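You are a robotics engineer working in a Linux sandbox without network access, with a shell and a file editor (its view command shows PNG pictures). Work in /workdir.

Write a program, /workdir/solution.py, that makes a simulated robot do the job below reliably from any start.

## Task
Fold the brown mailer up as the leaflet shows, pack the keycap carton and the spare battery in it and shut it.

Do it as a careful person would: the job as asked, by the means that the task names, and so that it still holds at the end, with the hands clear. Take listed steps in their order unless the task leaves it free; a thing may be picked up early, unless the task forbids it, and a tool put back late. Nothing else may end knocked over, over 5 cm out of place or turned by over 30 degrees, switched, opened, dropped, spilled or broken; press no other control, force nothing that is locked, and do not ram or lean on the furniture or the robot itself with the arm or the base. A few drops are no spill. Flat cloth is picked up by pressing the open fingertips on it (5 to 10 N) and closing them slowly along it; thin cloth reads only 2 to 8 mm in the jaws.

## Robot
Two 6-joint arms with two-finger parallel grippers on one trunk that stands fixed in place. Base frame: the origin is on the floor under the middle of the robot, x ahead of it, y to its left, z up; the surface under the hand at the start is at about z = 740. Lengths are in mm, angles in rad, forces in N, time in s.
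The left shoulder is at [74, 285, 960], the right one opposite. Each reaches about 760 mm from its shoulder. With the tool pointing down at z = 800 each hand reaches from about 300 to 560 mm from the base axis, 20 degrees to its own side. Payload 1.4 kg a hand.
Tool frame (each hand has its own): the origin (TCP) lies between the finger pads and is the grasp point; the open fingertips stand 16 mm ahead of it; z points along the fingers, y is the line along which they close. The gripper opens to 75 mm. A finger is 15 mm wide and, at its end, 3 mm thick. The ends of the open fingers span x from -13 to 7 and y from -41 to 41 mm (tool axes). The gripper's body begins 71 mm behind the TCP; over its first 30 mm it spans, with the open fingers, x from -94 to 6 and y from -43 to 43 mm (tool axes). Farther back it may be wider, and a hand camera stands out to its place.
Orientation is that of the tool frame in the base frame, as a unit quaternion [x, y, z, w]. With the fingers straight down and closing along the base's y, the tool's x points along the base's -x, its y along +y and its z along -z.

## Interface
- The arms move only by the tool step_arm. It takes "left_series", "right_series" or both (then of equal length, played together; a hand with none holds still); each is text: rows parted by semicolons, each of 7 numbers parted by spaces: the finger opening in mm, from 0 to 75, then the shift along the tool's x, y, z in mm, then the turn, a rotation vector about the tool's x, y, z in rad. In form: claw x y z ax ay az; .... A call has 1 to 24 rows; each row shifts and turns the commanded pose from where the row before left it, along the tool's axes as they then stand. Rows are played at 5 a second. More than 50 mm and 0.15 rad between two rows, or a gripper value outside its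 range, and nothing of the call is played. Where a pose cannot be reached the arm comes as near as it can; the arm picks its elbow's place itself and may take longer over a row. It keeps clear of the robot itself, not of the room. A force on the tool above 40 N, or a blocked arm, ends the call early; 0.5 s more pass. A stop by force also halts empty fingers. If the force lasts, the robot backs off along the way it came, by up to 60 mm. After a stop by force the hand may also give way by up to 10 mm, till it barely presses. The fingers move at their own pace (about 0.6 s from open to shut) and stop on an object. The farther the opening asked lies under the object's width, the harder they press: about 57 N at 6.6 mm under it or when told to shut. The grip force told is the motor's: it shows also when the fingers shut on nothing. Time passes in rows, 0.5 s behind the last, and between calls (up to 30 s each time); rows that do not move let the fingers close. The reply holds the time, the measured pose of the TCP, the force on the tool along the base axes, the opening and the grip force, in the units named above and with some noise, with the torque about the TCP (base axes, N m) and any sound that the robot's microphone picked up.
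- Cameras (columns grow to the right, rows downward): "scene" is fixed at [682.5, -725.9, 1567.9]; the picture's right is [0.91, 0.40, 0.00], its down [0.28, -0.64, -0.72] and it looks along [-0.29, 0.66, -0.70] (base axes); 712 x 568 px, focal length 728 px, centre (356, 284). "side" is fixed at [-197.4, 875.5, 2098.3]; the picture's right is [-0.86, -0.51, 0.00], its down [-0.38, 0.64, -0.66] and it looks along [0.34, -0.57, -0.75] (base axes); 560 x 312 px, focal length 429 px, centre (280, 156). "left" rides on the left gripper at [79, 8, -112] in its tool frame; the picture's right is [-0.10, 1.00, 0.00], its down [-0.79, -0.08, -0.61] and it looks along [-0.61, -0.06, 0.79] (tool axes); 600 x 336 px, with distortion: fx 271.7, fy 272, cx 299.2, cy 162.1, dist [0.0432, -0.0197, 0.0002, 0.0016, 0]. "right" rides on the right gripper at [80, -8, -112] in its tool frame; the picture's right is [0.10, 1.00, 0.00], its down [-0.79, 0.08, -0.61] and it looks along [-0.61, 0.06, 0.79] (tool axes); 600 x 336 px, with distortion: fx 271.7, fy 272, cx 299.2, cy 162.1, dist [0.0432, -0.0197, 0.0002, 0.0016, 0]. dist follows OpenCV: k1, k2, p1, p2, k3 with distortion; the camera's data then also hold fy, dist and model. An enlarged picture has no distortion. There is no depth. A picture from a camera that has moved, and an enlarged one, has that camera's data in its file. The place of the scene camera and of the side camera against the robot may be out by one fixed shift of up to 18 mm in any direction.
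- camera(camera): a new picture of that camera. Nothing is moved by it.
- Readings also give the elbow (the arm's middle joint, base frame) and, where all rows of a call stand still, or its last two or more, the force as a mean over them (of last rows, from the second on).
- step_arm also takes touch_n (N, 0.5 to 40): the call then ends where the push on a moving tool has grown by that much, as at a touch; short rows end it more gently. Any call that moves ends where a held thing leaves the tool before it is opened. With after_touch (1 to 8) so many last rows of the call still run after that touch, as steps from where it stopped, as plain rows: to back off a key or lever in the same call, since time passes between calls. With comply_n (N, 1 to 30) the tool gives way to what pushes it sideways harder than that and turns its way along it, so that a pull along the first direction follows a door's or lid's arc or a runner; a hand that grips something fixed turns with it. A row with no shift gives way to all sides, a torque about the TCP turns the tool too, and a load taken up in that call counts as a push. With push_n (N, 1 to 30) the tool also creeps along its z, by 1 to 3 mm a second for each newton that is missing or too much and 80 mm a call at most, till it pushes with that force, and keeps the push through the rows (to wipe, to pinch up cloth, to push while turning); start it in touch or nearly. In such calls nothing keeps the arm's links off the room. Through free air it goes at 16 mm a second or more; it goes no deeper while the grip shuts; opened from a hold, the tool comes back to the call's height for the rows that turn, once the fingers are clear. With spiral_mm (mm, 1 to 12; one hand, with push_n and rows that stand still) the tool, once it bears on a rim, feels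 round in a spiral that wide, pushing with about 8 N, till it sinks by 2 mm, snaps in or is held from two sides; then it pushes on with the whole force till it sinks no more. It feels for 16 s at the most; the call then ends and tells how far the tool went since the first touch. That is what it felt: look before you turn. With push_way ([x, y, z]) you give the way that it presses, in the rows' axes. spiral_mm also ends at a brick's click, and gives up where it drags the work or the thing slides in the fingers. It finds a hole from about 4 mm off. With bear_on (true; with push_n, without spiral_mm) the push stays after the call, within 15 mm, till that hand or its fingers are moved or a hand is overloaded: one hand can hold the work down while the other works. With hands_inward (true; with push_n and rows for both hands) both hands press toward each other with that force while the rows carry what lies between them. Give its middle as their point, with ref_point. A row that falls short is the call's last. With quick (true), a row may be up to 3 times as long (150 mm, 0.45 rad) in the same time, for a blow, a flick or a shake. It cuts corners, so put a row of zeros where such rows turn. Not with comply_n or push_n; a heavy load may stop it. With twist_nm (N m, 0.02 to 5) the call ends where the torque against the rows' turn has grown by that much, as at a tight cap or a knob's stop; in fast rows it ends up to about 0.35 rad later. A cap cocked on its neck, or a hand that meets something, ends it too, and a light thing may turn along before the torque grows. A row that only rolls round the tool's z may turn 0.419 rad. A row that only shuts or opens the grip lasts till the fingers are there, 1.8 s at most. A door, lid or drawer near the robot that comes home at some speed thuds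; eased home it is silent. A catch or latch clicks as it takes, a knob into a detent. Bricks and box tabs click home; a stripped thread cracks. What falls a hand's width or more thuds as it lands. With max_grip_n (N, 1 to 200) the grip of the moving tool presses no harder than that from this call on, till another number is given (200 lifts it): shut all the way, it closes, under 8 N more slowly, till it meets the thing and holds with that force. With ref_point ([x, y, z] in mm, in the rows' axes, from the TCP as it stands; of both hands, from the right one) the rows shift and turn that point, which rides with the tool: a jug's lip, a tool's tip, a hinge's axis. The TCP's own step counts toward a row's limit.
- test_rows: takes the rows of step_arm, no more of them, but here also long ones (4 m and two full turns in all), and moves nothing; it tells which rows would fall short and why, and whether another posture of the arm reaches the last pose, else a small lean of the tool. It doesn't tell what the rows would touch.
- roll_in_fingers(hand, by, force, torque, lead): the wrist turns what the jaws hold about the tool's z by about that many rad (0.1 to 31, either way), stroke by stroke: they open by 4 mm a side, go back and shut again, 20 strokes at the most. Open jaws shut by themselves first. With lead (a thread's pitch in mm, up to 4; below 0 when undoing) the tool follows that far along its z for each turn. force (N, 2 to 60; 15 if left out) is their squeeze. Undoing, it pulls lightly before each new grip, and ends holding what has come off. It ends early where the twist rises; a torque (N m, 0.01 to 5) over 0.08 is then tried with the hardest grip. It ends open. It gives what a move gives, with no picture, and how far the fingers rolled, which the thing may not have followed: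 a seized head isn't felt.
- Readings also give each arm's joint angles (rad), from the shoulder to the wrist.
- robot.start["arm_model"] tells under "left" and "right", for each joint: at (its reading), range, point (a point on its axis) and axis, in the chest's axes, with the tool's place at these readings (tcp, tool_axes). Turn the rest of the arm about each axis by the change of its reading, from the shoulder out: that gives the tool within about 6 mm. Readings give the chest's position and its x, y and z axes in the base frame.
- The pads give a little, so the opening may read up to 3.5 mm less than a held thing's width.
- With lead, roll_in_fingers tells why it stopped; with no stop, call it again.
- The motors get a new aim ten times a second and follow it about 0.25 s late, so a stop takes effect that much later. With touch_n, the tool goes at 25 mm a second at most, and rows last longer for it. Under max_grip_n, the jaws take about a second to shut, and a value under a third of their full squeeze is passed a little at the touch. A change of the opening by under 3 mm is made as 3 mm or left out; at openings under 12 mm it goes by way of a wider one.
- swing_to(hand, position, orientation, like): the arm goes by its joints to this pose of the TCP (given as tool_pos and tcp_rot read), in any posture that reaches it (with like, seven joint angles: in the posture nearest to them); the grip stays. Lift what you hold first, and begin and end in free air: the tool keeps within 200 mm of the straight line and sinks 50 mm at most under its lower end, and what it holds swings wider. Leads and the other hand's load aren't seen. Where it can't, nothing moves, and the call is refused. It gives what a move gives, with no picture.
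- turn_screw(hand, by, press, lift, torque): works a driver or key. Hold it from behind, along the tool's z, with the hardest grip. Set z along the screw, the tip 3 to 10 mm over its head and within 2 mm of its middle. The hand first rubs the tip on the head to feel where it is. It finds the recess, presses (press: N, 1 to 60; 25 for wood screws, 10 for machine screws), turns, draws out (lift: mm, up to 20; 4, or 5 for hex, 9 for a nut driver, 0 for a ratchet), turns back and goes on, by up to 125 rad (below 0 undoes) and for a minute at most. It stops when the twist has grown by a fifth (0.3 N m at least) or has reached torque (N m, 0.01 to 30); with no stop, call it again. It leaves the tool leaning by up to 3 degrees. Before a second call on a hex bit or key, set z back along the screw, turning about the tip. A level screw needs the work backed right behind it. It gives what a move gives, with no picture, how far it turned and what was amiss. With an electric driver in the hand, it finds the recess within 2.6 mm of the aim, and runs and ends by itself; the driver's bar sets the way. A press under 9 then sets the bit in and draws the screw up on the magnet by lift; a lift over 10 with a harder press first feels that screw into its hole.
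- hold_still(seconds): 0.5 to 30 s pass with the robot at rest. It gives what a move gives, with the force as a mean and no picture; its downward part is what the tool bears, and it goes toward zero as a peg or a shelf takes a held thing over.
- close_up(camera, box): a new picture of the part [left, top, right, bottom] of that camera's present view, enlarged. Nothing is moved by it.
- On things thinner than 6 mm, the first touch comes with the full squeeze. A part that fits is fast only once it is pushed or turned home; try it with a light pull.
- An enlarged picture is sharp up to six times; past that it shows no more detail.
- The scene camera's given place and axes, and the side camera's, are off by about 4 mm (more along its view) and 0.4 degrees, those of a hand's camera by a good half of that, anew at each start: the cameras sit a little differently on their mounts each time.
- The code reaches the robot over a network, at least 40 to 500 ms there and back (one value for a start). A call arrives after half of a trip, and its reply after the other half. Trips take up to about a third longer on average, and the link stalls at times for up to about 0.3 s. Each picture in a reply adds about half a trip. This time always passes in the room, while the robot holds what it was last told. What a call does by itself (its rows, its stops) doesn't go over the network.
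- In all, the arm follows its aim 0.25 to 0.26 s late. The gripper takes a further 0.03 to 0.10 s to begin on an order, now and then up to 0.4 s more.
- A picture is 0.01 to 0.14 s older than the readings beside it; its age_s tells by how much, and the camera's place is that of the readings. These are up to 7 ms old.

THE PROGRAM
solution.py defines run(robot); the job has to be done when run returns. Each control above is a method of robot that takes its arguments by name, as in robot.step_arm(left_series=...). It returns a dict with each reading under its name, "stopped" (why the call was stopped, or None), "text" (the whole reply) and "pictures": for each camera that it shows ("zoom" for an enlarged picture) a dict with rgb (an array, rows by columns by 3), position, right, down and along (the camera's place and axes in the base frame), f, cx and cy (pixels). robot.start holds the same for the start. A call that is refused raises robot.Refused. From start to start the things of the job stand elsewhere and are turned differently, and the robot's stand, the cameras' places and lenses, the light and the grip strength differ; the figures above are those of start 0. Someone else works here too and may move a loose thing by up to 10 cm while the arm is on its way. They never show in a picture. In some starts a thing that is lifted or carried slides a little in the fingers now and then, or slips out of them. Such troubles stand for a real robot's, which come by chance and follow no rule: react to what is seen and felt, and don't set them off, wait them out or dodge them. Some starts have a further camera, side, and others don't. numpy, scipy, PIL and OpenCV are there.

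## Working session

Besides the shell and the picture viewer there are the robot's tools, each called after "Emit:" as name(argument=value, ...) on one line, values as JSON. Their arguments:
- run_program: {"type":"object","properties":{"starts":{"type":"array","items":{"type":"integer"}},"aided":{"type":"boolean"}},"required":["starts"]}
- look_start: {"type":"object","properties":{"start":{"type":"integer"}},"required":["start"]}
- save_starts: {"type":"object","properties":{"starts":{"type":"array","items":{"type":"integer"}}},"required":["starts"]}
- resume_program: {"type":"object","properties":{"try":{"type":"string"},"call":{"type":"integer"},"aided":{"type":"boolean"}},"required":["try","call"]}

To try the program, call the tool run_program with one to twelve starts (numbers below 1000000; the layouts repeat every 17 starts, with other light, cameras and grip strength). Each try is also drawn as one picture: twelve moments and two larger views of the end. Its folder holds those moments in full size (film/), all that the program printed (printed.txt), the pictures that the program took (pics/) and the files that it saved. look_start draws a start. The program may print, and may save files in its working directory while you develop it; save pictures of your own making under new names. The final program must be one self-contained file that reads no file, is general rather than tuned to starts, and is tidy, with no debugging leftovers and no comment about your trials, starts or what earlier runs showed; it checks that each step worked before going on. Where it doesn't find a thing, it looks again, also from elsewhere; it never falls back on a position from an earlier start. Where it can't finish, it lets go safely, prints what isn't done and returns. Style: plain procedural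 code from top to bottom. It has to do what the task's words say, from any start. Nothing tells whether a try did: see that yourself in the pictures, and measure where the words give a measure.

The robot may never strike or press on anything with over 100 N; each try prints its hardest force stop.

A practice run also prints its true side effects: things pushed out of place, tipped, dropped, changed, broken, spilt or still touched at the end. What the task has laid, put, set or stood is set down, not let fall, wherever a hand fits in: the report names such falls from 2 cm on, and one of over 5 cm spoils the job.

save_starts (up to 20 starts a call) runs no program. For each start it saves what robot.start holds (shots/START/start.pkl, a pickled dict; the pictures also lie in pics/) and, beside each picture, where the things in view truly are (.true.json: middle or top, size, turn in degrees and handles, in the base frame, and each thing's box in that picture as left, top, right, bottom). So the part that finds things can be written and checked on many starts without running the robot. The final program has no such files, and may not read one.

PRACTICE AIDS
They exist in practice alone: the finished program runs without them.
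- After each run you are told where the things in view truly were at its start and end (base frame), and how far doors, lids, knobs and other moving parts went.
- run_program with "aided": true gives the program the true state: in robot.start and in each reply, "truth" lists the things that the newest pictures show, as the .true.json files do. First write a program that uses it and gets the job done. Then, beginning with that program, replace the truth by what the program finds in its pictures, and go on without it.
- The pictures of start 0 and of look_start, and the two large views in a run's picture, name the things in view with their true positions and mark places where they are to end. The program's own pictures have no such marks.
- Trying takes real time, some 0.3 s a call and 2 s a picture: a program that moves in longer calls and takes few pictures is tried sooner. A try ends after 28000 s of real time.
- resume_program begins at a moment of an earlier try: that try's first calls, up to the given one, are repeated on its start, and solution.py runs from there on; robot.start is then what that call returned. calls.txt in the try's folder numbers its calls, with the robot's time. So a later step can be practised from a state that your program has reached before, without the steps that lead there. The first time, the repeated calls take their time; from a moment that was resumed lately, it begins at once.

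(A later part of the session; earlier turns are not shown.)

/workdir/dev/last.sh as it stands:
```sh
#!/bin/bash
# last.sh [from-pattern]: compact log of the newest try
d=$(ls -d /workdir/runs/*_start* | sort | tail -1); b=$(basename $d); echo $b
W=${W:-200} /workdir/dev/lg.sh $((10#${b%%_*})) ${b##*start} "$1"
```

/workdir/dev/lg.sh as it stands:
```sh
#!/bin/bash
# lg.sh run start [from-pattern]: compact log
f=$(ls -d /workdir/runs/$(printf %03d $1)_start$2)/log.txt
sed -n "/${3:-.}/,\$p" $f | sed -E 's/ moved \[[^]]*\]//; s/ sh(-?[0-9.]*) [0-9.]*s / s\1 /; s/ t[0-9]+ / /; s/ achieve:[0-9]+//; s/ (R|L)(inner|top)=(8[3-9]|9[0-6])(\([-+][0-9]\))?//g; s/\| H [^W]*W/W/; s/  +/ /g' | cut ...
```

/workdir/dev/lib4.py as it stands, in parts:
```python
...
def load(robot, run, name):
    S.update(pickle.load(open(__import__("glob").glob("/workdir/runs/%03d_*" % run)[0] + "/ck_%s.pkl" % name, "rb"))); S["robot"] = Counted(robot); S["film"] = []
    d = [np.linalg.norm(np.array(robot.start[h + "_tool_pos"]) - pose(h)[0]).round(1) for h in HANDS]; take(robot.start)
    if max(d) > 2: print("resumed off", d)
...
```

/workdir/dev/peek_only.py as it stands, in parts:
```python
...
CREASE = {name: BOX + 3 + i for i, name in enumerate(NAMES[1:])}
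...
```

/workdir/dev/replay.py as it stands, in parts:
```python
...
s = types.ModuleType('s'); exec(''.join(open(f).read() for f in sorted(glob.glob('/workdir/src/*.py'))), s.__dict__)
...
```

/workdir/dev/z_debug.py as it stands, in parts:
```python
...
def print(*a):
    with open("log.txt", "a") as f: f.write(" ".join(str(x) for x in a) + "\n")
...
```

```bash
cd /workdir && dev/last.sh peek4; W=190 dev/lg.sh 112 120 "side wall R" | head -12;  W=190 dev/lg.sh 112 115 "side wall L" | head -8; W=190 dev/lg.sh 112 123 "shut the lid" | head -20
```

```text
119_start117
 peek4 #115 raise_front:1127 box [1 1] +2 front=102 F -0 1 15 / -1 -8 -0 W 52 -43 49 (0.1 5.6 -3.1) g40 lag -11 11 6
 peek5 #118 raise_front:1129 box [1 1] +2 Rfe=-24 front=145 Lfe=-24 F 1 2 14 / -1 -8 9 W 57 -6 34 (-2.2 8.5 -13.8) g34 lag -6 9 6
 peek6 #122 raise_front:1131 box [2 1] +2 Rfe=-13 front=88 Lfe=-13 F 2 1 14 / 0 1 -3 W 62 -68 105 (-1.3 1.0 -3.9) g34 lag -1 4 1
 peek7 #125 raise_front:1132 box [2 1] +2 F 1 -0 -2 / -1 -3 -1 W 149 -16 120 (-0.7 0.9 -2.7) g34 lag -1 4 0
 look8 #129 s0.61 box [334 -62 -93] err [ 0.8 -0.3 0.1] Rfe=-13 front=88 Lfe=-13 
Stopped: stopping before achieve fold the back wall R. Not done: the front and back walls, the ears, the side walls, packing, shutting the lid.
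 peek9 #134 end box [2 1] +2 F -0 -0 -2 / 1 -3 -1 W 116 -13 146 (-0.2 0.6 -1.1) g8 lag 1 3 -0
done calls 134 real 77
== achieve lock the side wall R #203 t414
 look15 #217 lift_side_flap:1242 s0.39 box [375 -7 -91] err [ 2.2 0.9 -0.3] Rtop=11 Router=45 Rinner=10 back=83 front=88(-2) F -2 1 15 / 2 0 -1 W 161 -10 104 (-1.8 1.0 -2.3) g62 lag -0 -2 -0
 #230 right hand out of reach, approached as far as the arm can: row 2 (row 2: the arm would meet the robot's body; short by 4.0 mm and 0.017 rad)
lock the side wall: out of reach
 #231 heard: click, click
 anchored [-28. 23. -36.] [-40. -37. -61.] -> [3. 0. 5.] [ 3. -1. -1.]
 look16 #244 s0.40 box [353 -34 -76] err [1.5 1.1 0. ] Rwing=-15(+15)(-28) Router=90(+2)(-48) lid=-26 Rfe=90(+3) front=91 Lbe=61(+32) Lfe=77(+13) 
 look17 #258 s0.33 box [355 -33 -76] err [ 2.7 2.2 -0.4] Rwing=-15(+14) Router=90 lid=-26 Lbe=61(+29) Lfe=77(+4) 
== achieve lock the side wall L #258 t562
 look18 #267 slide_mailer:1011 s0.40 box [383 -7 -84] err [ 2. -0.1 -0.6] Rwing=-15(+14) lid=-24 Lbe=62(+30) 
 look19 #277 lift_side_flap:1242 s0.07 box [384 -6 -84] err [ 2.3 1. -0.7] back=88 Lbe=63(+30) Louter=0 F -3 -0 15 / 1 1 -3 W 151 -6 108 (-0.3 -0.1 -0.1) g62 lag -10 2 4
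lock the side wall: the side flap's edge slipped off the finger
== achieve lock the side wall L #203 t427
 look17 #213 lift_side_flap:1242 s0.45 box [378 -1 -90] err [-0.1 0.1 0.1] Linner=10 Ltop=11 Louter=46 back=88 F -4 -1 16 / 4 -3 -3 W 158 -9 105 (-1.4 0.4 -0.4) g62 lag -3 -1 1
 #223 heard: click, click
 #224 stopped in row 3 (left hand): the force on the tool passed its limit at 40 N (the readings are from after the stop); the commanded pose is now the measured one
 STOPAT ['fold_side_walls:1794', 'build_side:1310', 'lock_side_wall:1295'] ('l', array([1., 0., 1.]), array([76., 28., 23.]), 16.8) ('r', array([ 1., -0., 2.]), array([-22., 9., 12.]), 0.0)
lock the side wall: stopped in row 3 (left hand): the force on the tool passed its limit at 40 N (the readings are from after the stop); the commanded pose is now the measured one
 anchored [-4. 2. -5.] [-2. -0. -2.] -> [-3. 2. -5.] [ 0. -2. 1.]
 look18 #235 s0.65 box [383 -1 -92] err [ 0. -0.3 -0. ] Louter=90 Lfe=90 
== achieve shut the lid L #296 t594
 look31 #309 lower_lid:1654 s0.76 box [375 -3 -91] err [ 1.5 -0.2 0.4] tuck=119 lid=-26 Lwing=87 F -0 -3 -1 / -0 6 2 W 25 66 157 (-1.2 0.1 -4.1) g48 lag 1 0 -1
 look32 #311 lower_lid:1654 s0.78 box [374 -3 -91] err [ 0.6 -0.2 -0.5] tuck=119 lid=-18 F 0 -4 -1 / -1 5 3 W 24 49 158 (-1.1 0.4 -3.4) g42 lag -0 1 -1
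 look33 #313 lower_lid:1654 s0.76 box [373 -4 -91] err [ 0.2 -0.3 0.4] tuck=117 lid=-10 back=90 F -1 -3 -0 / 0 -0 3 W 24 34 157 (-1.4 0.3 -3.7) g39 lag 0 3 1
 look34 #315 lower_lid:1654 s0.77 box [373 -3 -91] err [0.6 0.1 0. ] tuck=117 lid=-0 F -1 -3 -0 / -0 4 4 W 24 17 153 (-1.1 0.2 -3.3) g39 lag -0 1 1
 look35 #317 lower_lid:1654 s0.77 box [372 -3 -91] err [ 0.3 0.4 -0.2] front=90 tuck=117 lid=10 F -1 -2 -1 / -0 3 2 W 24 1 145 (-1.6 0.7 -3.4) g39 lag -0 -1 1
 look36 #319 lower_lid:1654 s0.78 box [372 -3 -92] err [-0.3 0.4 -0.4] tuck=119 lid=16 F -0 -3 -1 / 1 1 3 W 24 -8 137 (-1.6 0.2 -4.0) g40 lag -0 2 2
 look37 #321 lower_lid:1654 s0.73 box [372 -3 -92] err [-0.6 -0.3 -0.5] tuck=118 lid=23 F -1 -2 -1 / 1 4 2 W 23 -17 128 (-1.7 0.2 -4.3) g43 lag -1 3 3
 look38 #323 lower_lid:1654 s0.69 box [370 -2 -92] err [ 0.7 -0.5 0.5] tuck=124 lid=25 F -1 -2 -2 / 1 3 4 W 23 -21 120 (-1.6 -0.2 -4.2) g43 lag -1 5 3
 look39 #325 lower_lid:1654 s0.63 box [369 -2 -92] err [ 0.1 -0.2 0.5] tuck=127 lid=31 F -1 -3 -0 / 1 3 4 W 23 -25 112 (-1.9 -0.4 -5.1) g41 lag -1 7 3
 #326 stopped in row 2 (right hand): the held thing left the tool; the commanded pose is now the measured one
 look40 #328 lower_lid:1654 s0.61 box [364 0 -93] err [ 2.9 -0.6 0.6] tuck=134(-2) lid=32 F 0 4 0 / 2 -0 6 W 20 -31 102 (0.6 -1.3 -2.8) g41 lag -4 5 2
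 look41 #330 lower_lid:1654 s0.62 box [359 1 -94] err [ 4.1 -0. 1.6] tuck=137(-2) lid=33 F 1 4 0 / -1 4 3 W 22 -29 98 (1.7 -1.3 -1.2) g40 lag -2 10 5
shut the lid: the lid or its tuck does not follow the fingers
 anchored [ 0. 1. -2.] [-3. -1. -1.] -> [ 0. 0. -1.] [-2. -1. -1.]
 look42 #338 s0.54 box [350 2 -97] err [-1.4 -0.2 -0.1] tuck=78(+18) lid=12 Lwing=87(-3) 
 #349 stopped in row 1 (right hand): the held thing left the tool; the commanded pose is now the measured one
 #352 stopped in row 1 (right hand): the held thing left the tool; the commanded pose is now the measured one
 anchored [-6. 4. -6.] [-3. -1. -1.] -> [-2. 2. 0.] [-1. -1. -2.]
 look43 #367 s0.41 box [350 2 -98] err [-0.3 -0.1 -0. ] lid=91 
```

```bash
cd /workdir && cat src/h_shut.py; cat > /tmp/t.py <<'EOF'
import pickle,glob,sys
for run in (107,112):
  for d in sorted(glob.glob('runs/%03d_*'%run)):
    R=[];f=open(d+'/looks.pkl','rb')
    while True:
        try: r=pickle.load(f); r.pop('shots'); R.append(r)
        except EOFError: break
    A={}
    W=None
    for r in R:
        A.update(r['angles'])
        if r['tag'].startswith('lower_lid') and W is None: W=(A.get('left wing'),A.get('right wing'))
    print(d[-3:],[A.get(n) for n in ('right top','right inner','left top','left inner')],'wings',W)
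EOF
python3 /tmp/t.py
```

```text
# ---------------------------------------------------------------- shutting

WING_FOLDED = 87


def fold_wing(attempt):
    """One finger of the open hand folds the wing far over, while the other one backs the lid."""
    (Q, t), (c, s), peak = panel("lid"), cos_sin(68), 160 + 4 * attempt

    def on_lid(x, z, grip, push=ZERO, up=44, yaw=15, back=0, **pace):
        R = Q @ turn(-EY, yaw) @ turn(-EX, back) @ frame([-s, -c, 0], np.array([c, -s, 0]))
        return way(Q @ [x, 115 + up, 1.5 + z] + t, R, grip, fingertip(R, Q[:, 2], grip / 2), Q @ push, on_pad=True, **pace)

    def behind(angle, grip, push, off, skew=0, r=40, **more):
        radial, across = swung(EX, angle)
        point = 76.7 * EX + r * radial - off * across
        return on_lid(point[0], point[2], grip, push * swung(EX, angle + skew)[1], **more)

    def braced(*ways):
        ways = [dict(w, rows=w.get("rows", 4)) for w in ways]
        move(work=ways, hold=[brace(-(work_axes().T @ w["push"]) * [0.8, 0.8, 0] - UP, w["rows"]) for w in ways])

    suspect({"lid": LID_BACK, "wing": (0, 120)})
    move(hold=hold_down(np.array([-6, -8, 19]), ori(180, -30, -16), 75), work=[way([200, 0, 130], ori(0, 35, -5), 50)])
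    move(work=[on_lid(175, 10, 50, up=90, yaw=30), on_lid(160, -15, 50, up=65, yaw=30, back=12),
               on_lid(122, -22, 50, yaw=30, back=12, mm=15)])
    braced(behind(0, 50, 1, 11, 45, 43, yaw=30, back=12, rows=2), behind(18, 50, 4, 4, 40, yaw=30, back=12),
           behind(35, 50, 4.2, 3, 30, yaw=30, back=12), behind(55, 50, 4, 3, 20, yaw=25, back=8))
    grip, end = 52 * cos_sin(peak - 15)[1] + 3, 52 * swung(EX, peak)[0]
    braced(behind(90, 54, 3.8, 1.5), behind(120, 50, 4, 1.5, -20, up=48), on_lid(43, 33, grip + 4, [-3.5, 0, -1], 52),
           on_lid(69.7 + end[0], end[2] - 0.5, grip, [-1.5, 0, 0], 55, rows=3))
    wait(3)
    braced(on_lid(42, 48, 60, up=55), on_lid(62, 63, 72, up=55, rows=3))
    move(work=[on_lid(110, 68, 72, up=58), on_lid(165, 56, 66, up=85)])
    move(hold=let_go(75), work=[way([200, 0, 130], ori(0, 35, -5), 0)])
    expect({"wing": 90, "lid": angle("lid") - 1})


WIDE, TUCKED = 130, 116
# As the lid comes down: how far it stands open, how far from their creases the fingers touch the tuck and the lid,
# how far the fingertip stands off the lid, the hand's lean, and its push toward the back.
CLOSING = np.array([(18, 23, 65, 0, 45, 1.3), (31, 30, 65, 0, 45, 1.3), (45, 35, 65, 0, 50, 0.6), (60, 39, 65, 0, 55, 0),
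                    (85, 40, 76, 0, 55, 0), (100, 41, 84, 0, 55, -0.2), (WIDE, 42, 88, 9, 55, -0.8)])


def astride(opening, down=3, up=0, off=0, tuck=TUCKED, **pace):
    """One fingertip of the right hand on the tuck and the other one on the lid, which stands open by opening."""
    on_tuck, on_lid, clear, lean, push = [np.interp(opening, CLOSING[:, 0], column) for column in CLOSING.T[1:]]
    (along_lid, across_lid), (along_tuck, across_tuck) = swung(-EY, opening), swung(-EY, opening - tuck)
    front = 105 * along_lid + on_tuck * along_tuck + 1.5 * across_tuck
    span = on_lid * along_lid + (clear + off) * across_lid - front
    z = ori(0, lean, min(-3, -np.degrees(np.arctan2(span[2], span[1]))))[:, 2]
    span[0] = -(span @ z) / z[0]
    R, grip = frame(z, cross(-span, z)), min(75, np.linalg.norm(span))
    return way(front + [24, 53, 62.5 + up], R, grip, fingertip(R, -EY, grip / 2) + 6.5 * EX,
               down * np.array([0, push / 3, -1]), on_pad=True, **pace)


def fold_tuck():
    """The left hand pinches the tuck and bends it forward, leaning the lid back; the right hand takes it over."""
    (c, s), now = cos_sin(46), 90 - angle("lid")
    square, first = frame([-s, -c, 0], np.array([c, -s, 0])), np.clip(angle("tuck"), now - 98, now - 14)

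    def pinch(opening, tuck, grip, down=0, back=0, out=0, r=38, **pace):
        poses = folded(dict(back=90, lid=90 - opening, tuck=tuck))
        Q, t = poses["tuck"]
        at = TIP + square.T @ (out * square[:, 2] - r * EY)
        return way(Q @ [14, 220, 1.5] + t, Q @ square, grip, at, poses["lid"][0] @ [0, -down, -back], **pace)

    S["side"], steadied = -1, first < 35
    parked, leant = way([-170, 20, 150], ori(180, -40, -10), 50), ori(180, -28, -12)
    move(hold=hold_down(np.array([-32, -8, 19]), leant, 75) if steadied else [parked], work=[way([150, -10, 170], ori(0, 40, -10), 50)])
    move(work=[pinch(now, first + 9 * steadied, 50, out=80), pinch(now, first, 50, mm=15)])
    move(work=[pinch(now, first, 0, rows=5), pinch(now, first, 0, rows=3)])
    if not 1 < gap("work") < 4:
        raise Trouble("the tuck is not between the fingers")
    move(work=[pinch(now + 4, first + 12 * steadied, 0, 3, 1, rows=3), pinch(WIDE, max(first, 54), 0, 4, 2, rows=6)])
    if steadied:
        move(hold=let_go(25) + [way([-72, -14, 95], leant), parked])
    move(work=[pinch(WIDE, TUCKED, 0, 4, 1.8, rows=10)])
    expect({"lid": 90 - WIDE, "tuck": TUCKED})
    ease = [pinch(WIDE, TUCKED, 0, 1, 1.2, rows=5)]
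    leave = [pinch(WIDE, TUCKED, 16, rows=4), pinch(WIDE, TUCKED - 2, 16, r=70, out=15, mm=12), pinch(WIDE, 100, 16, r=77, out=50)]
    S["side"] = 1
    move(work=[way([130, 50, 190], ori(0, 50, -5)), astride(WIDE, 0, 35, 14), astride(WIDE, 0, 10, 10, mm=15)])
    move(work=[astride(WIDE, 2.3, off=2, rows=5)], hold=ease)
    move(work=[astride(WIDE, 2.7, off=2, rows=4)], hold=leave[:1])
    trim("right")
    move(work=[astride(WIDE, rows=2)], hold=leave[1:])


def push_tuck_in():
    """The tuck has sprung out of a half shut lid: a fingertip pushes it toward the hinge, while the other hand holds the mailer."""
    now, first = 90 - angle("lid"), angle("tuck")
    toward = -work_axes() @ swung(-EY, now - 24)[0]
    move(hold=[way([-130, -20, 140], ori(230, -20, -15))] + hold_down(np.array([-86, -10, 64]), ori(270, -22, -20), 60),
         work=[way([130, -20, 190], ori(0, 45, -5), 70), astride(now, 0, 35, 14, first), astride(now, 0, 6, 14, first, mm=12)])
    parts = np.linspace(0.2, 1, 5)
    move(work=[dict(astride(now, 0, 0, 14, first + (TUCKED - first) * t), push=3 * t * toward, rows=3) for t in parts],
         hold=[brace(-2 * t * EY, 3) for t in parts])
    for opening in np.linspace(now, 19, int(now / 7)):
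        move(8, work=[dict(astride(opening), push=2.5 * toward - 1.5 * UP)])
        trim("right")
    move(hold=let_go(60), work=[astride(19, rows=5)])


def lower_lid():
    """The right hand brings the lid down, keeping the tuck bent, while the left hand's camera watches."""
    move(hold=[way([-150, -20, 150], ori(195, -24, -5), 75)])
    for opening in (121, 110, 100, 90, 80, 71, 63, 56, 49, 42, 36, 30, 24, 19):
        trim("right")
        move(8, work=[astride(opening)])
        expect({"lid": 88 - opening})
        suspect({"lid": (-42, max(95 - opening, 20))})
        if opening > 33:
            glance({"lid": (64 - opening, 99 - opening), "tuck": (72, 141)}, "left")
            use_frame()
            if angle("tuck") < 103 or angle("lid") < 72 - opening:
                raise Trouble("the lid or its tuck does not follow the fingers")


def shut_lid(attempt):
    S["side"] = 1
    R = work_axes().T @ astride(24)["R"]

    def on_lid(opening, push=0, up=0, **pace):
        along, across = swung(-EY, opening)
        return way([24, 53, 62.5 + up] + 65 * along + 1.5 * across, R, 75, fingertip(R, EY, 37.5) + 6.5 * EX,
                   -push * across, on_pad=True, **pace)

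    suspect({"lid": (-42, 45), "tuck": (0, 111)})
    opening = 90 - angle("lid")
    if opening > 85:
        fold_tuck()
    try:
        if opening > 85:
            lower_lid()
        elif opening > 30:
            push_tuck_in()
        else:
            move(work=[on_lid(opening, up=50), on_lid(opening, up=5, mm=12)])
        suspect({"lid": (-42, 93)})
        for opening in np.linspace(min(opening, 17), 0, 4):
            trim("right")
            move(6, work=[on_lid(opening, 3, rows=8 if S["grip"]["right"] < 70 else None)])
        move(work=[on_lid(0, 10)])
        wait(10 + 5 * attempt)
        expect({"lid": 90, "tuck": 90, "left wing": 90, "right wing": 90})
    finally:
        S["trim"]["right"] = np.zeros(6)
        p, R = tip("right"), fk("right", S["q"]["right"])[1]
        move(10, work=[spot(p, R, 75, rows=4), spot(p + 30 * UP, R), spot(p + 50 * UP - 70 * R[:, 2], R, mm=30)])
        S["trail"] = []


102 [87.7, 91.6, 89.4, 89.9] wings (90.8, 89.9)
103 [86.1, 93.2, 86.2, 93.1] wings (89.7, 90.2)
104 [87.3, 92.0, 88.1, 91.2] wings (90.5, 91.2)
105 [87.5, 91.8, 86.8, 92.6] wings (90.6, 89.9)
106 [89.9, 89.4, 89.6, 89.8] wings (89.4, 90.7)
107 [79.8, 99.4, 86.1, 93.3] wings (88.2, 90.1)
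108 [89.0, 90.3, 88.1, 91.2] wings (88.2, 89.5)
109 [89.8, 89.5, 81.4, 97.8] wings (90.2, 90.3)
110 [88.7, 90.6, 86.2, 93.1] wings (90.5, 90.4)
111 [88.2, 91.1, 90.7, 88.7] wings (90.2, 90.7)
112 [88.6, 90.7, 89.8, 89.5] wings (90.9, 91.1)
113 [86.1, 93.2, 81.7, 97.6] wings (90.7, 89.5)
114 [95.2, 85.2, -0.1, 0.1] wings None
115 [90.1, 89.2, 83.8, 95.4] wings (91.2, 89.7)
116 [90.3, 89.0, 90.4, 89.0] wings (90.4, 90.5)
117 [-0.1, 0.0, -0.1, 0.1] wings None
118 [0.0, None, 0.0, 0.0] wings None
119 [87.9, 91.4, 90.5, 88.8] wings (89.7, 90.3)
120 [89.7, 89.6, 13.8, 0.2] wings None
121 [90.0, 89.4, 89.9, 89.4] wings (90.3, 90.0)
122 [92.5, 86.9, 12.4, 0.1] wings None
123 [89.1, 90.2, 89.5, 89.8] wings (87.2, 89.4)
124 [88.0, 91.3, 90.6, 88.7] wings (90.9, 89.6)
125 [89.6, 89.8, 90.6, 88.8] wings (90.2, 90.3)
```

```bash
cd /workdir && cat > /tmp/t.py <<'EOF'
import pickle,glob,sys
sys.path.insert(0,'/workdir/dev')
from replay import s
for run in (107,112):
  for d in sorted(glob.glob('runs/%03d_*'%run)):
    f=open(d+'/looks.pkl','rb'); out=[]; seen={}
    while True:
        try: r=pickle.load(f)
        except EOFError: break
        if r['kind']=='look':
            for n in ('right wing','left wing'):
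                if n in r['ranges'] and n in r['angles']: out.append('%s %.1f/%.1f'%(n[0],r['angles'][n],r['x'][s.CREASE[n]]))
    print(d[-3:],*out,end=' | ')
EOF
python3 -W ignore /tmp/t.py
```

```text
102 r 90.1/90.5 l 90.9/91.7 | 103 r 90.3/89.4 l 89.8/89.0 | 104 r 91.3/91.2 l 90.6/90.4 | 105 r 90.0/90.1 l 90.7/90.0 | 106 r 90.9/91.2 l 89.5/89.3 | 107 r 90.2/90.2 l 88.2/89.2 | 108 r 89.6/90.8 l 88.3/88.4 | 109 r 90.3/90.3 l 90.2/89.5 | 110 r 90.4/90.2 l 90.5/91.1 | 111 r 90.9/89.9 l 90.3/90.4 | 112 r 91.1/91.3 l 91.0/90.6 | 113 r 89.7/90.1 l 90.8/91.0 | 114 | 115 r 89.8/90.2 l 91.2/91.1 | 116 r 90.6/91.1 l 90.5/90.6 | 117 | 118 | 119 r 90.4/90.8 l 89.8/90.3 | 120 | 121 r 90.0/90.7 l 90.3/90.0 | 122 | 123 r 89.4/89.7 l 90.0/89.4 | 124 r 89.6/89.9 l 90.9/90.7 | 125 r 90.4/90.2 l 90.2/90.7 | 
```

```bash
cd /workdir && wc -l src/*.py && cat src/f_fold.py
```

```text
  385 src/a_base.py
   74 src/b_model.py
  247 src/c_see.py
  194 src/d_look.py
  118 src/e_table.py
  301 src/f_fold.py
  221 src/g_pack.py
  155 src/h_shut.py
  129 src/i_run.py
 1824 total
# ---------------------------------------------------------------- folding

LID_BACK = (-45, 21)


def rest():
    """Both hands go to where they are clear of the mailer and their cameras see it."""
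    move(options=dict(max_grip_n=200),
         work=[way([115, -20, 145], ori(-15, 14, -5), 0)], hold=[way([-115, -20, 145], ori(195, -14, -5), 0)])
    anchor()
    S["trail"] = []


def come_away():
    """The hands go straight up and over to their rest."""
    lift_off()
    go_round(hand("work"), way([150, -20, 160], ori(-15, 14, -5), 0))
    go_round(hand("hold"), way([-150, -20, 160], ori(195, -14, -5), 0))
    rest()


def recover():
    """After a trouble the hands come to rest, if they can by the way that they came."""
    try:
        back_out()
        rest()
    except Trouble:
        come_away()


def hold_down(p, R, above=90):
    """The holding hand's way down onto the point p, on which it then presses."""
    S["hold"] = way(p, R)
    return [way(p + above * UP, R, 0), way(p + 10 * UP, R), way(p, R, mm=5), brace(ZERO)]


def brace(push, rows=4):
    return dict(S["hold"], push=work_axes() @ push - 16 * UP, rows=rows)


def let_go(above=90):
    return [dict(S["hold"], p=S["hold"]["p"] + z * UP) for z in (0, 12, above)]


def panel(name, **angles):
    """The turn and shift of a wall or the lid in the mailer's frame."""
    return folded({**{crease: angle(crease) for crease in ("front", "back", "lid")}, **angles})[name]


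def swung(out, angle):
    """Directions along and across a flap that points out when flat and is raised by angle."""
    c, s = cos_sin(angle)
    return out * c + UP * s, UP * c - out * s


def edge_way(flap, angle, press, lift, rock=24, yaw=4, deep=0, beyond=0, z=0, down=0, grip=62, back=7, **pace):
    """The outer finger's pad against a flap's far edge, pressing toward the crease and lifting."""
    out, along = flap["out"], flap["along"]
    R = turn(cross(out, along), yaw) @ tilt(tilt(frame(-UP, along), along, rock), out, back)
    radial, across = swung(out, angle)
    return way(flap["crease"] + z * UP + radial * (flap["reach"] + beyond), R, grip, fingertip(R, out, grip / 2) + [6.5, 0, -deep],
               across * lift - radial * press - UP * down, on_pad=True, **pace)


def catch_edge(flap, press, attempt):
    """Feels for the table, presses the pad against the flat card's edge and rocks it, so that the edge rides up onto the pad."""
    touch = edge_way(flap, 0, 0, 0, 0, -9, beyond=8, z=-9 - attempt, mm=4)
    move(work=[edge_way(flap, 0, 0, 0, 0, -9, beyond=10, z=10)])
    floats = np.clip(where("work", touch["at"])[2] - 10, -2, 5)
    move(work=[touch])
    z = max(where("work", touch["at"])[2], -4) - floats - 0.5 - 1.5 * attempt
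    move(hold=[brace(flap["out"] * press / 2, 6)],
         work=[edge_way(flap, 0, 0, 0, 0, -9, beyond=6, z=z, down=2, rows=1), edge_way(flap, 0, 3, 0, 0, -9, z=z, down=2, rows=3),
               edge_way(flap, 0, press, 0, 0, -9, z=z, down=2, rows=3)])
    move(work=[edge_way(flap, 0, press, 0, 24, -9, z=z, down=3, rows=8)])
    move(work=[edge_way(flap, 0, press, 0, z=z, down=2, rows=5)])


def raise_front(attempt):
    def spring(angle):
        """The share of its full resistance that the wall gives at this angle: less, where it has been bent before."""
        return np.clip((angle - now) / (0.67 * now + 8), 0, 1)

    def over(angle, r, push=0, grip=34, mm=8):
        radial, across = swung(-EY, angle)
        return way([63, -54, 0] + (r - 3 * attempt) * radial, R, grip, fingertip(R, -EY, grip / 2) + 6 * EX, push * across, mm=mm, on_pad=True)

    flap, now, R = dict(crease=np.array([55, -54, 0]), out=-EY, along=EX, reach=60), angle("front"), ori(0, 30, -5)
    leant = tilt(ori(-107), [-1, 0.3, 0], 35)
    holding = hold_down(np.array([-14, 38, 2]), leant, 50)
    suspect({"front": (0, 111), "left front ear": (-24, 6), "right front ear": (-24, 6)})
    move(hold=[way([-120, 30, 100], leant)])
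    if now < 15:
        swing(work=edge_way(flap, 0, 0, 0, 0, -9, beyond=10, z=35))
        move(hold=holding)
        catch_edge(flap, 8, attempt)
        move(work=[edge_way(flap, 6, 8, 1.8, deep=5, rows=3), edge_way(flap, 16, 8, 4.4, deep=5, rows=3),
                   edge_way(flap, 30, 7, 4.6, deep=5, rows=4), edge_way(flap, 55, 4, 4.6, 26, 0, 8, rows=5)])
        expect({"front": 50})
        glance({"front": (0, 75)})
        if angle("front") < 30:
            raise Trouble("the front wall's edge slipped off the finger")
    else:
        behind = min(now - 10, 55)
        swing(work=edge_way(flap, behind, 0, 0, 26, 0, 8, 8, z=50))
        move(hold=holding)
        move(work=[edge_way(flap, behind, 0, 0, 26, 0, 8, 8, mm=10),
                   edge_way(flap, 55, 2 * spring(55), 4.6 * spring(55), 26, 0, 14, mm=5)])
    move(hold=[brace(-3 * EY)],
         work=[edge_way(flap, 70, 1, 4.5 * spring(70), 28, 0, 14, grip=55, mm=5), over(90, 43, 5 * spring(90), 40)])
    move(work=[over(120, 44, 5.3 * spring(120)), over(128, 46, 6.5, mm=4), over(144, 48, 10.5, mm=1.5)])
    wait(12)
    move(hold=[brace(ZERO)], work=[over(130, 48, 2), over(100, 50), over(80, 52), over(80, 105, mm=20)])
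    move(hold=let_go(), work=[way([150, -20, 120], R)])
    expect({"front": 86, "left front ear": -11, "right front ear": -11})


def lid_height():
    Q, t = panel("lid")
    return (Q @ [80, 212, 1.5] + t)[2]


def raise_back(_):
    out, along = heading(70.4), heading(-19.6)
    point, leant, upright = np.array([-8, -16, 2]), ori(180, -20, -26), ori(180, -20, -5)
    holding = [way(point + [0, 3, 10], upright), way(point + [0, 0, 8], leant)] + hold_down(point, leant)[2:]
    R = tilt(tilt(frame(-UP, along), along, 10), out, 5)
    pad = fingertip(R, out, 31) + 6 * EX

    def edge(off, z, press=0, down=0, **pace):
        return way([96, 207, z] + out * off, R, 62, pad, -out * press - UP * down, **pace)

    def lift(angle, x, r, press=0, push=0, z=0, mm=8):
        radial, across = swung(EY, angle)
        return way([x, 54, z] + r * radial, R, 62, pad, push * across - press * (radial + 0.35 * EX), mm=mm)

    def under(angle, x, r, press=0, push=0, z=0, R=ori(0, 35, 22), mm=12):
        radial, across = swung(EY, angle)
        return way([x, 54, z] + r * radial, R, 0, fingertip(R, -EY, 2.5), push * across - press * radial, mm=mm)

    suspect({"front": (54, 99), "back": (0, 111), "lid": LID_BACK, "left back ear": (-24, 6), "right back ear": (-24, 6)})
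    swing(hold=way(point + [-25, 5, 80], upright, 0), work=way([170, 120, 110], R, 0))
    move(hold=holding)
    if lid_height() < 12:
        move(work=[edge(8, 35), edge(8, 6), edge(8, -1, mm=4), edge(-1, -1, mm=4)])
        move(hold=[brace(2 * out)], work=[edge(-2, -1, 3, 7, rows=4), edge(-2, -1, 5, 2, rows=3), edge(-2, -1, 5, rows=2)])
        move(work=[lift(angle, 95, 150, 4.8, 1.7, -1, 4) for angle in (10, 25, 40)])
        move(hold=[brace(ZERO)], work=[lift(22, 95, 153, 1, 0.5, -2), lift(15, 98, 160), lift(15, 108, 165)])
        expect({"back": 8})
        glance({"back": (0, 24)})
        if lid_height() < 8:
            raise Trouble("the lid's edge slipped off the finger")
    low, start = tilt(frame(-UP, along), along, 35), np.clip(angle("back") - 12, 8, 55)
    stages = [(25, 83, 156, 4, 1.5, -16, low, 6), (45, 83, 154, 3, 1.5, -16, low, 8), (60, 83, 152, 2, 1.5, -16, low),
              (75, 83, 135, 1, 1.5, 0, ori(0, 35, 0)), (90, 83, 130, 1, 1.5), (105, 80, 115, 1, 1.7), (115, 70, 85, 1, 2.3),
              (122, 62, 55, 1, 3.5), (142, 62, 55, 0, 10, 0, ori(0, 35, 22), 2.5)]
    move(work=[under(start + 12, 110 + 1.4 * (start - 8), 180, R=low, mm=20), under(start, 105, 170, z=-16, R=low, mm=15),
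               under(start, 85, 160, z=-16, R=low, mm=8), under(start, 83, 158, 4, z=-16, R=low, mm=8)])
    move(work=[under(*stage) for stage in stages if stage[0] > start])
    wait(12)
    move(work=[under(125, 62, 55, 0, 2, mm=8), under(95, 62, 55, mm=8), under(60, 62, 55, mm=15), under(60, 170, 60, mm=40),
               way([190, 50, 70], ori(0, 35, 0)), way([180, -10, 110], ori(0, 25, -8))])
    move(hold=[S["hold"], way(point + [0, 3, 8], leant),
               way([-30, -5, 10], ori(180, -25, -10)), way([-60, -5, 90], ori(180, -25, -10))])
    expect({"front": angle("front") - 10, "back": 82, "lid": -20, "left back ear": -11, "right back ear": -11})


# For each ear: its angle, how far out and up it is pushed, the hand's lean toward X and Y, and the push.
EAR_STROKES = {
    "back": [(-14, 95, 22, 28, 18), (-38, 46, 18, 28, 22), (-10, 38, 18, 28, 25, 1), (35, 37, 18, 34, 10, 2),
             (80, 37, 18, 35, -10, 2.3), (120, 37, 18, 30, -20, 2.3), (150, 37, 18, 30, -28, 2.3)],
    "front": [(-22, 95, 30, 30, -5), (-42, 48, 20, 30, -10), (-10, 38, 18, 30, -18, 1), (35, 37, 18, 34, -12, 2),
              (80, 37, 18, 35, 0, 2.3), (120, 37, 18, 35, 10, 2.3), (145, 37, 18, 35, 14, 2.3)]}
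EAR_FOLDED = 80


def fold_ears(attempt):
    def behind(wall, angle, r, up, lean_x, lean_y, push=0):
        (Q, t), (radial, across) = panel(wall), swung(EX, angle)
        point = [85, (54 + up) * (1 if wall == "back" else -1), 1.5] + r * radial
        return way(np.maximum(Q @ point + t, [-np.inf, -np.inf, 12]), ori(-160, lean_x, lean_y), 0, push=push * Q @ across)

    suspect({"front": (48, 99), "back": (48, 99), "lid": LID_BACK, "front ear": (-15, 120), "back ear": (-15, 120)})
    move(hold=hold_down(np.array([-46, -3, 2]), ori(180, -20, -8)),
         work=[way([180, -10, 110], ori(-30, 25, -8)), way([200, 0, 70], ori(-100, 25, 0)), way([190, 30, 45], ori(-160, 28, 10))])
    for wall, strokes in EAR_STROKES.items():
        if angle(wall + " ear") < EAR_FOLDED:
            move(work=[behind(wall, *stroke) for stroke in strokes[:2]])
            move(10, work=[behind(wall, *stroke) for stroke in strokes[2:]])
            wait(4 + 6 * attempt)
            move(14, work=[behind(wall, *stroke[:5]) for stroke in strokes[5:3:-1]]
                 + [behind(wall, 60, 60, 25, *strokes[4][3:5]), behind(wall, 35, 100, 40, *strokes[4][3:5])])
            expect({wall + " ear": 86})
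    move(hold=let_go(), work=[way([190, -30, 100], ori(-90, 25, 0)), way([170, -10, 110], ori(0, 25, -8))])


def straighten_walls():
    """Folding the ears has bent both walls outward; this pushes them upright again."""
    def wing(back, x=100, off=5, push=0):
        Q, t = panel("lid", back=back)
        return way(Q @ [x, 205, 1.5] + t + [0, off, -18], ori(0, 35, -8), 0, push=-push * EY)

    def front(angle, r, off, push=0, x=60):
        radial, across = swung(-EY, angle)
        return way([x, -54, 1.5] + r * radial + off * across, ori(0, 35, -8), 0, push=push * across)

    if angle("back") < 82:
        now = angle("back")
        move(work=[way([200, 40, 110], ori(0, 35, -8)), wing(now, 150, 20), wing(now, 100, 20)])
        move(12, work=[wing(now), wing(max(now, 78), push=0.5), wing(92, push=1.5), wing(75), wing(75, 165)])
        expect({"back": 83})
    if angle("front") < 82:
        move(work=[way([190, -20, 90], ori(0, 35, -8)), front(55, 55, -8, x=140), front(55, 50, -8)])
        move(12, work=[front(75, 48, -6, 1), front(90, 48, -6, 3), front(60, 50, -8), front(55, 55, -8, x=140)])
        expect({"front": 85})
    move(work=[way([200, -30, 100], ori(0, 35, -8))])


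def lift_side_flap(attempt):
    flap = dict(crease=np.array([88.3, -8, 0]), out=EX, along=-EY, reach=127)
    move(work=[edge_way(flap, 0, 0, 0, 0, -9, beyond=10, z=45)])
    catch_edge(flap, 5.5, attempt)
    move(work=[edge_way(flap, 4, 4.2, 0.8, deep=5, back=9, rows=3), edge_way(flap, 14, 2.8, 1.4, deep=5, back=15, rows=4),
               edge_way(flap, 30, 2.2, 1.5, deep=7, back=18, rows=5), edge_way(flap, 55, 1.2, 1.5, 26, 0, 10, back=15, rows=6)])
    expect({"outer": 47, "top": 11, "inner": 10})
    glance({"outer": (0, 66)})
    if angle("outer") < 25:
        raise Trouble("the side flap's edge slipped off the finger")
    move(hold=[brace(EX)], work=[edge_way(flap, 85, 0, 1.5, 26, 0, 14, -3, back=12, rows=6)])
    move(15, work=[edge_way(flap, 65, 0, 0, 26, 0, 14, -1, back=12), edge_way(flap, 50, 0, 0, 26, 0, 0, 23, back=12)])
    expect({"outer": 37, "top": 2, "inner": 1})


def side_finger(which, x, z, lean, grip=0, push=ZERO):
    """One fingertip of the hand that reaches over the side wall from the front: the inner (-1) or the outer one (1)."""
    R = ori(-90, lean, -25)
    return way([x, 4, z], R, grip, fingertip(R, which * EX, grip / 2), push, on_pad=True)


def roll_side_wall():
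    """The fingers push the side flap upright; then, opening, they roll its end over and down."""
    def outside(angle, r, lean, push=0, grip=0):
        radial, across = swung(EX, angle)
        return side_finger(1 if grip else -1, *([88.3, 0, 1.5] + r * radial - 3 * across)[::2], lean, grip, push * across)

    def rolled(angle, lean, grip, push_x, push_z):
        radial, across = swung(EX, 90 + angle)
        point = [88.3 - 6.8 * angle / 150, 0, 62.5] + 45 * radial - 2 * across
        return side_finger(-1, *point[::2], lean, grip, np.array([push_x, 0, push_z]))

    now, bent = angle("outer"), angle("top") > 30
    suspect({"outer": (0, 96), "top": (45, 90), "inner": (45, 108)})
    if bent:
        move(work=[side_finger(1, 200, 110, 35, 75), side_finger(1, 180, 35, 35, 75), outside(max(now - 15, 14), 60, 35, 0, 75)])
        move(10, work=[outside(max(now, 30), 50, 35, 2, 75), outside(max(now, 70), 46, 35, 3, 75),
                       outside(90, 46, 35, 3.5, 75), outside(90, 44, 20, 3, 68)])
    else:
        move(work=[way([215, 0, 130], ori(-90, 25, -25), 0), outside(now - 22, 135, 28), outside(now - 14, 105, 28)])
        move(12, work=[outside(now, 105, 28, 1), outside(70, 105, 25, 1.6), outside(90, 106, 22, 2)])
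        move(10, work=[rolled(20, 18, 12, -3.3, -1.2), rolled(45, 14, 45, -2.5, -2.5),
                       rolled(65, 12, 64, -1.5, -3.2), rolled(90, 12, 62, 0, -3.5)])
    move(8, work=[rolled(105, 11, 56, -1, -3.4), rolled(120, 10, 50, -1.5, -3),
                  rolled(135, 9, 42, -2, -2.5), rolled(150, 8, 32, -2.5, -2)])


def lock_side_wall():
    """The fingers pinch the rolled wall together and the palm presses it down, so that its tabs click into the floor."""
    def palm(z, grip, push, lean=0, x=85, **pace):
        return way([x, y, z], ori(-90, lean, -45), grip, at, push, **pace)

    at, y = np.array([6, 0, -58]), -22
    move(5, work=[palm(69, 29, [-2, 1.5, -1], x=77), palm(69, 29, [-2, 1.5, -1], x=77, rows=2)])
    y = where("work", at)[1]
    move(work=[palm(67, 15, ZERO, x=82, rows=2), palm(67, 15, ZERO, x=82, rows=2)])
    move(work=[palm(67, 0, ZERO, x=84, rows=1), palm(67, 0, ZERO, rows=4)])
    for press in (6, 15, 19, 22):
        if S["clicks"] < 2:
            move(options=dict(max_grip_n=3), work=[palm(64, 0, -press * UP, rows=4), palm(64, 0, -press * UP, rows=2)])
    move(options=dict(max_grip_n=200), work=[palm(64, 22, -21 * UP, -2, rows=4), palm(64, 22, -21 * UP, -2, rows=2)])
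    move(hold=[brace(ZERO, 6)], work=[palm(66, 22, ZERO, rows=6), palm(70, 32, ZERO, rows=2), way([85, 0, 90], ori(-90, 0, -25))])


SIDE_WALL = ("front ear", "back ear", "outer", "top", "inner")


def build_side(attempt):
    suspect({"lid": LID_BACK, "outer": (0, 60)})
    move(hold=hold_down(np.array([-28, 0, 2]), ori(180, -32, -3)), work=[way([180, -10, 130], ori(0, 25, -8))])
    if angle("outer") < 20 and angle("top") < 30:
        straighten_walls()
        lift_side_flap(attempt)
    roll_side_wall()
    try:
        lock_side_wall()
    finally:
        if S["clicks"] >= 2:
            S["locked"] |= {named(name) for name in SIDE_WALL}
            expect(dict.fromkeys(SIDE_WALL + ("front", "back"), 90))
    move(hold=let_go(), work=[way([140, -10, 120], ori(-45, 20, -15), 0)])
```

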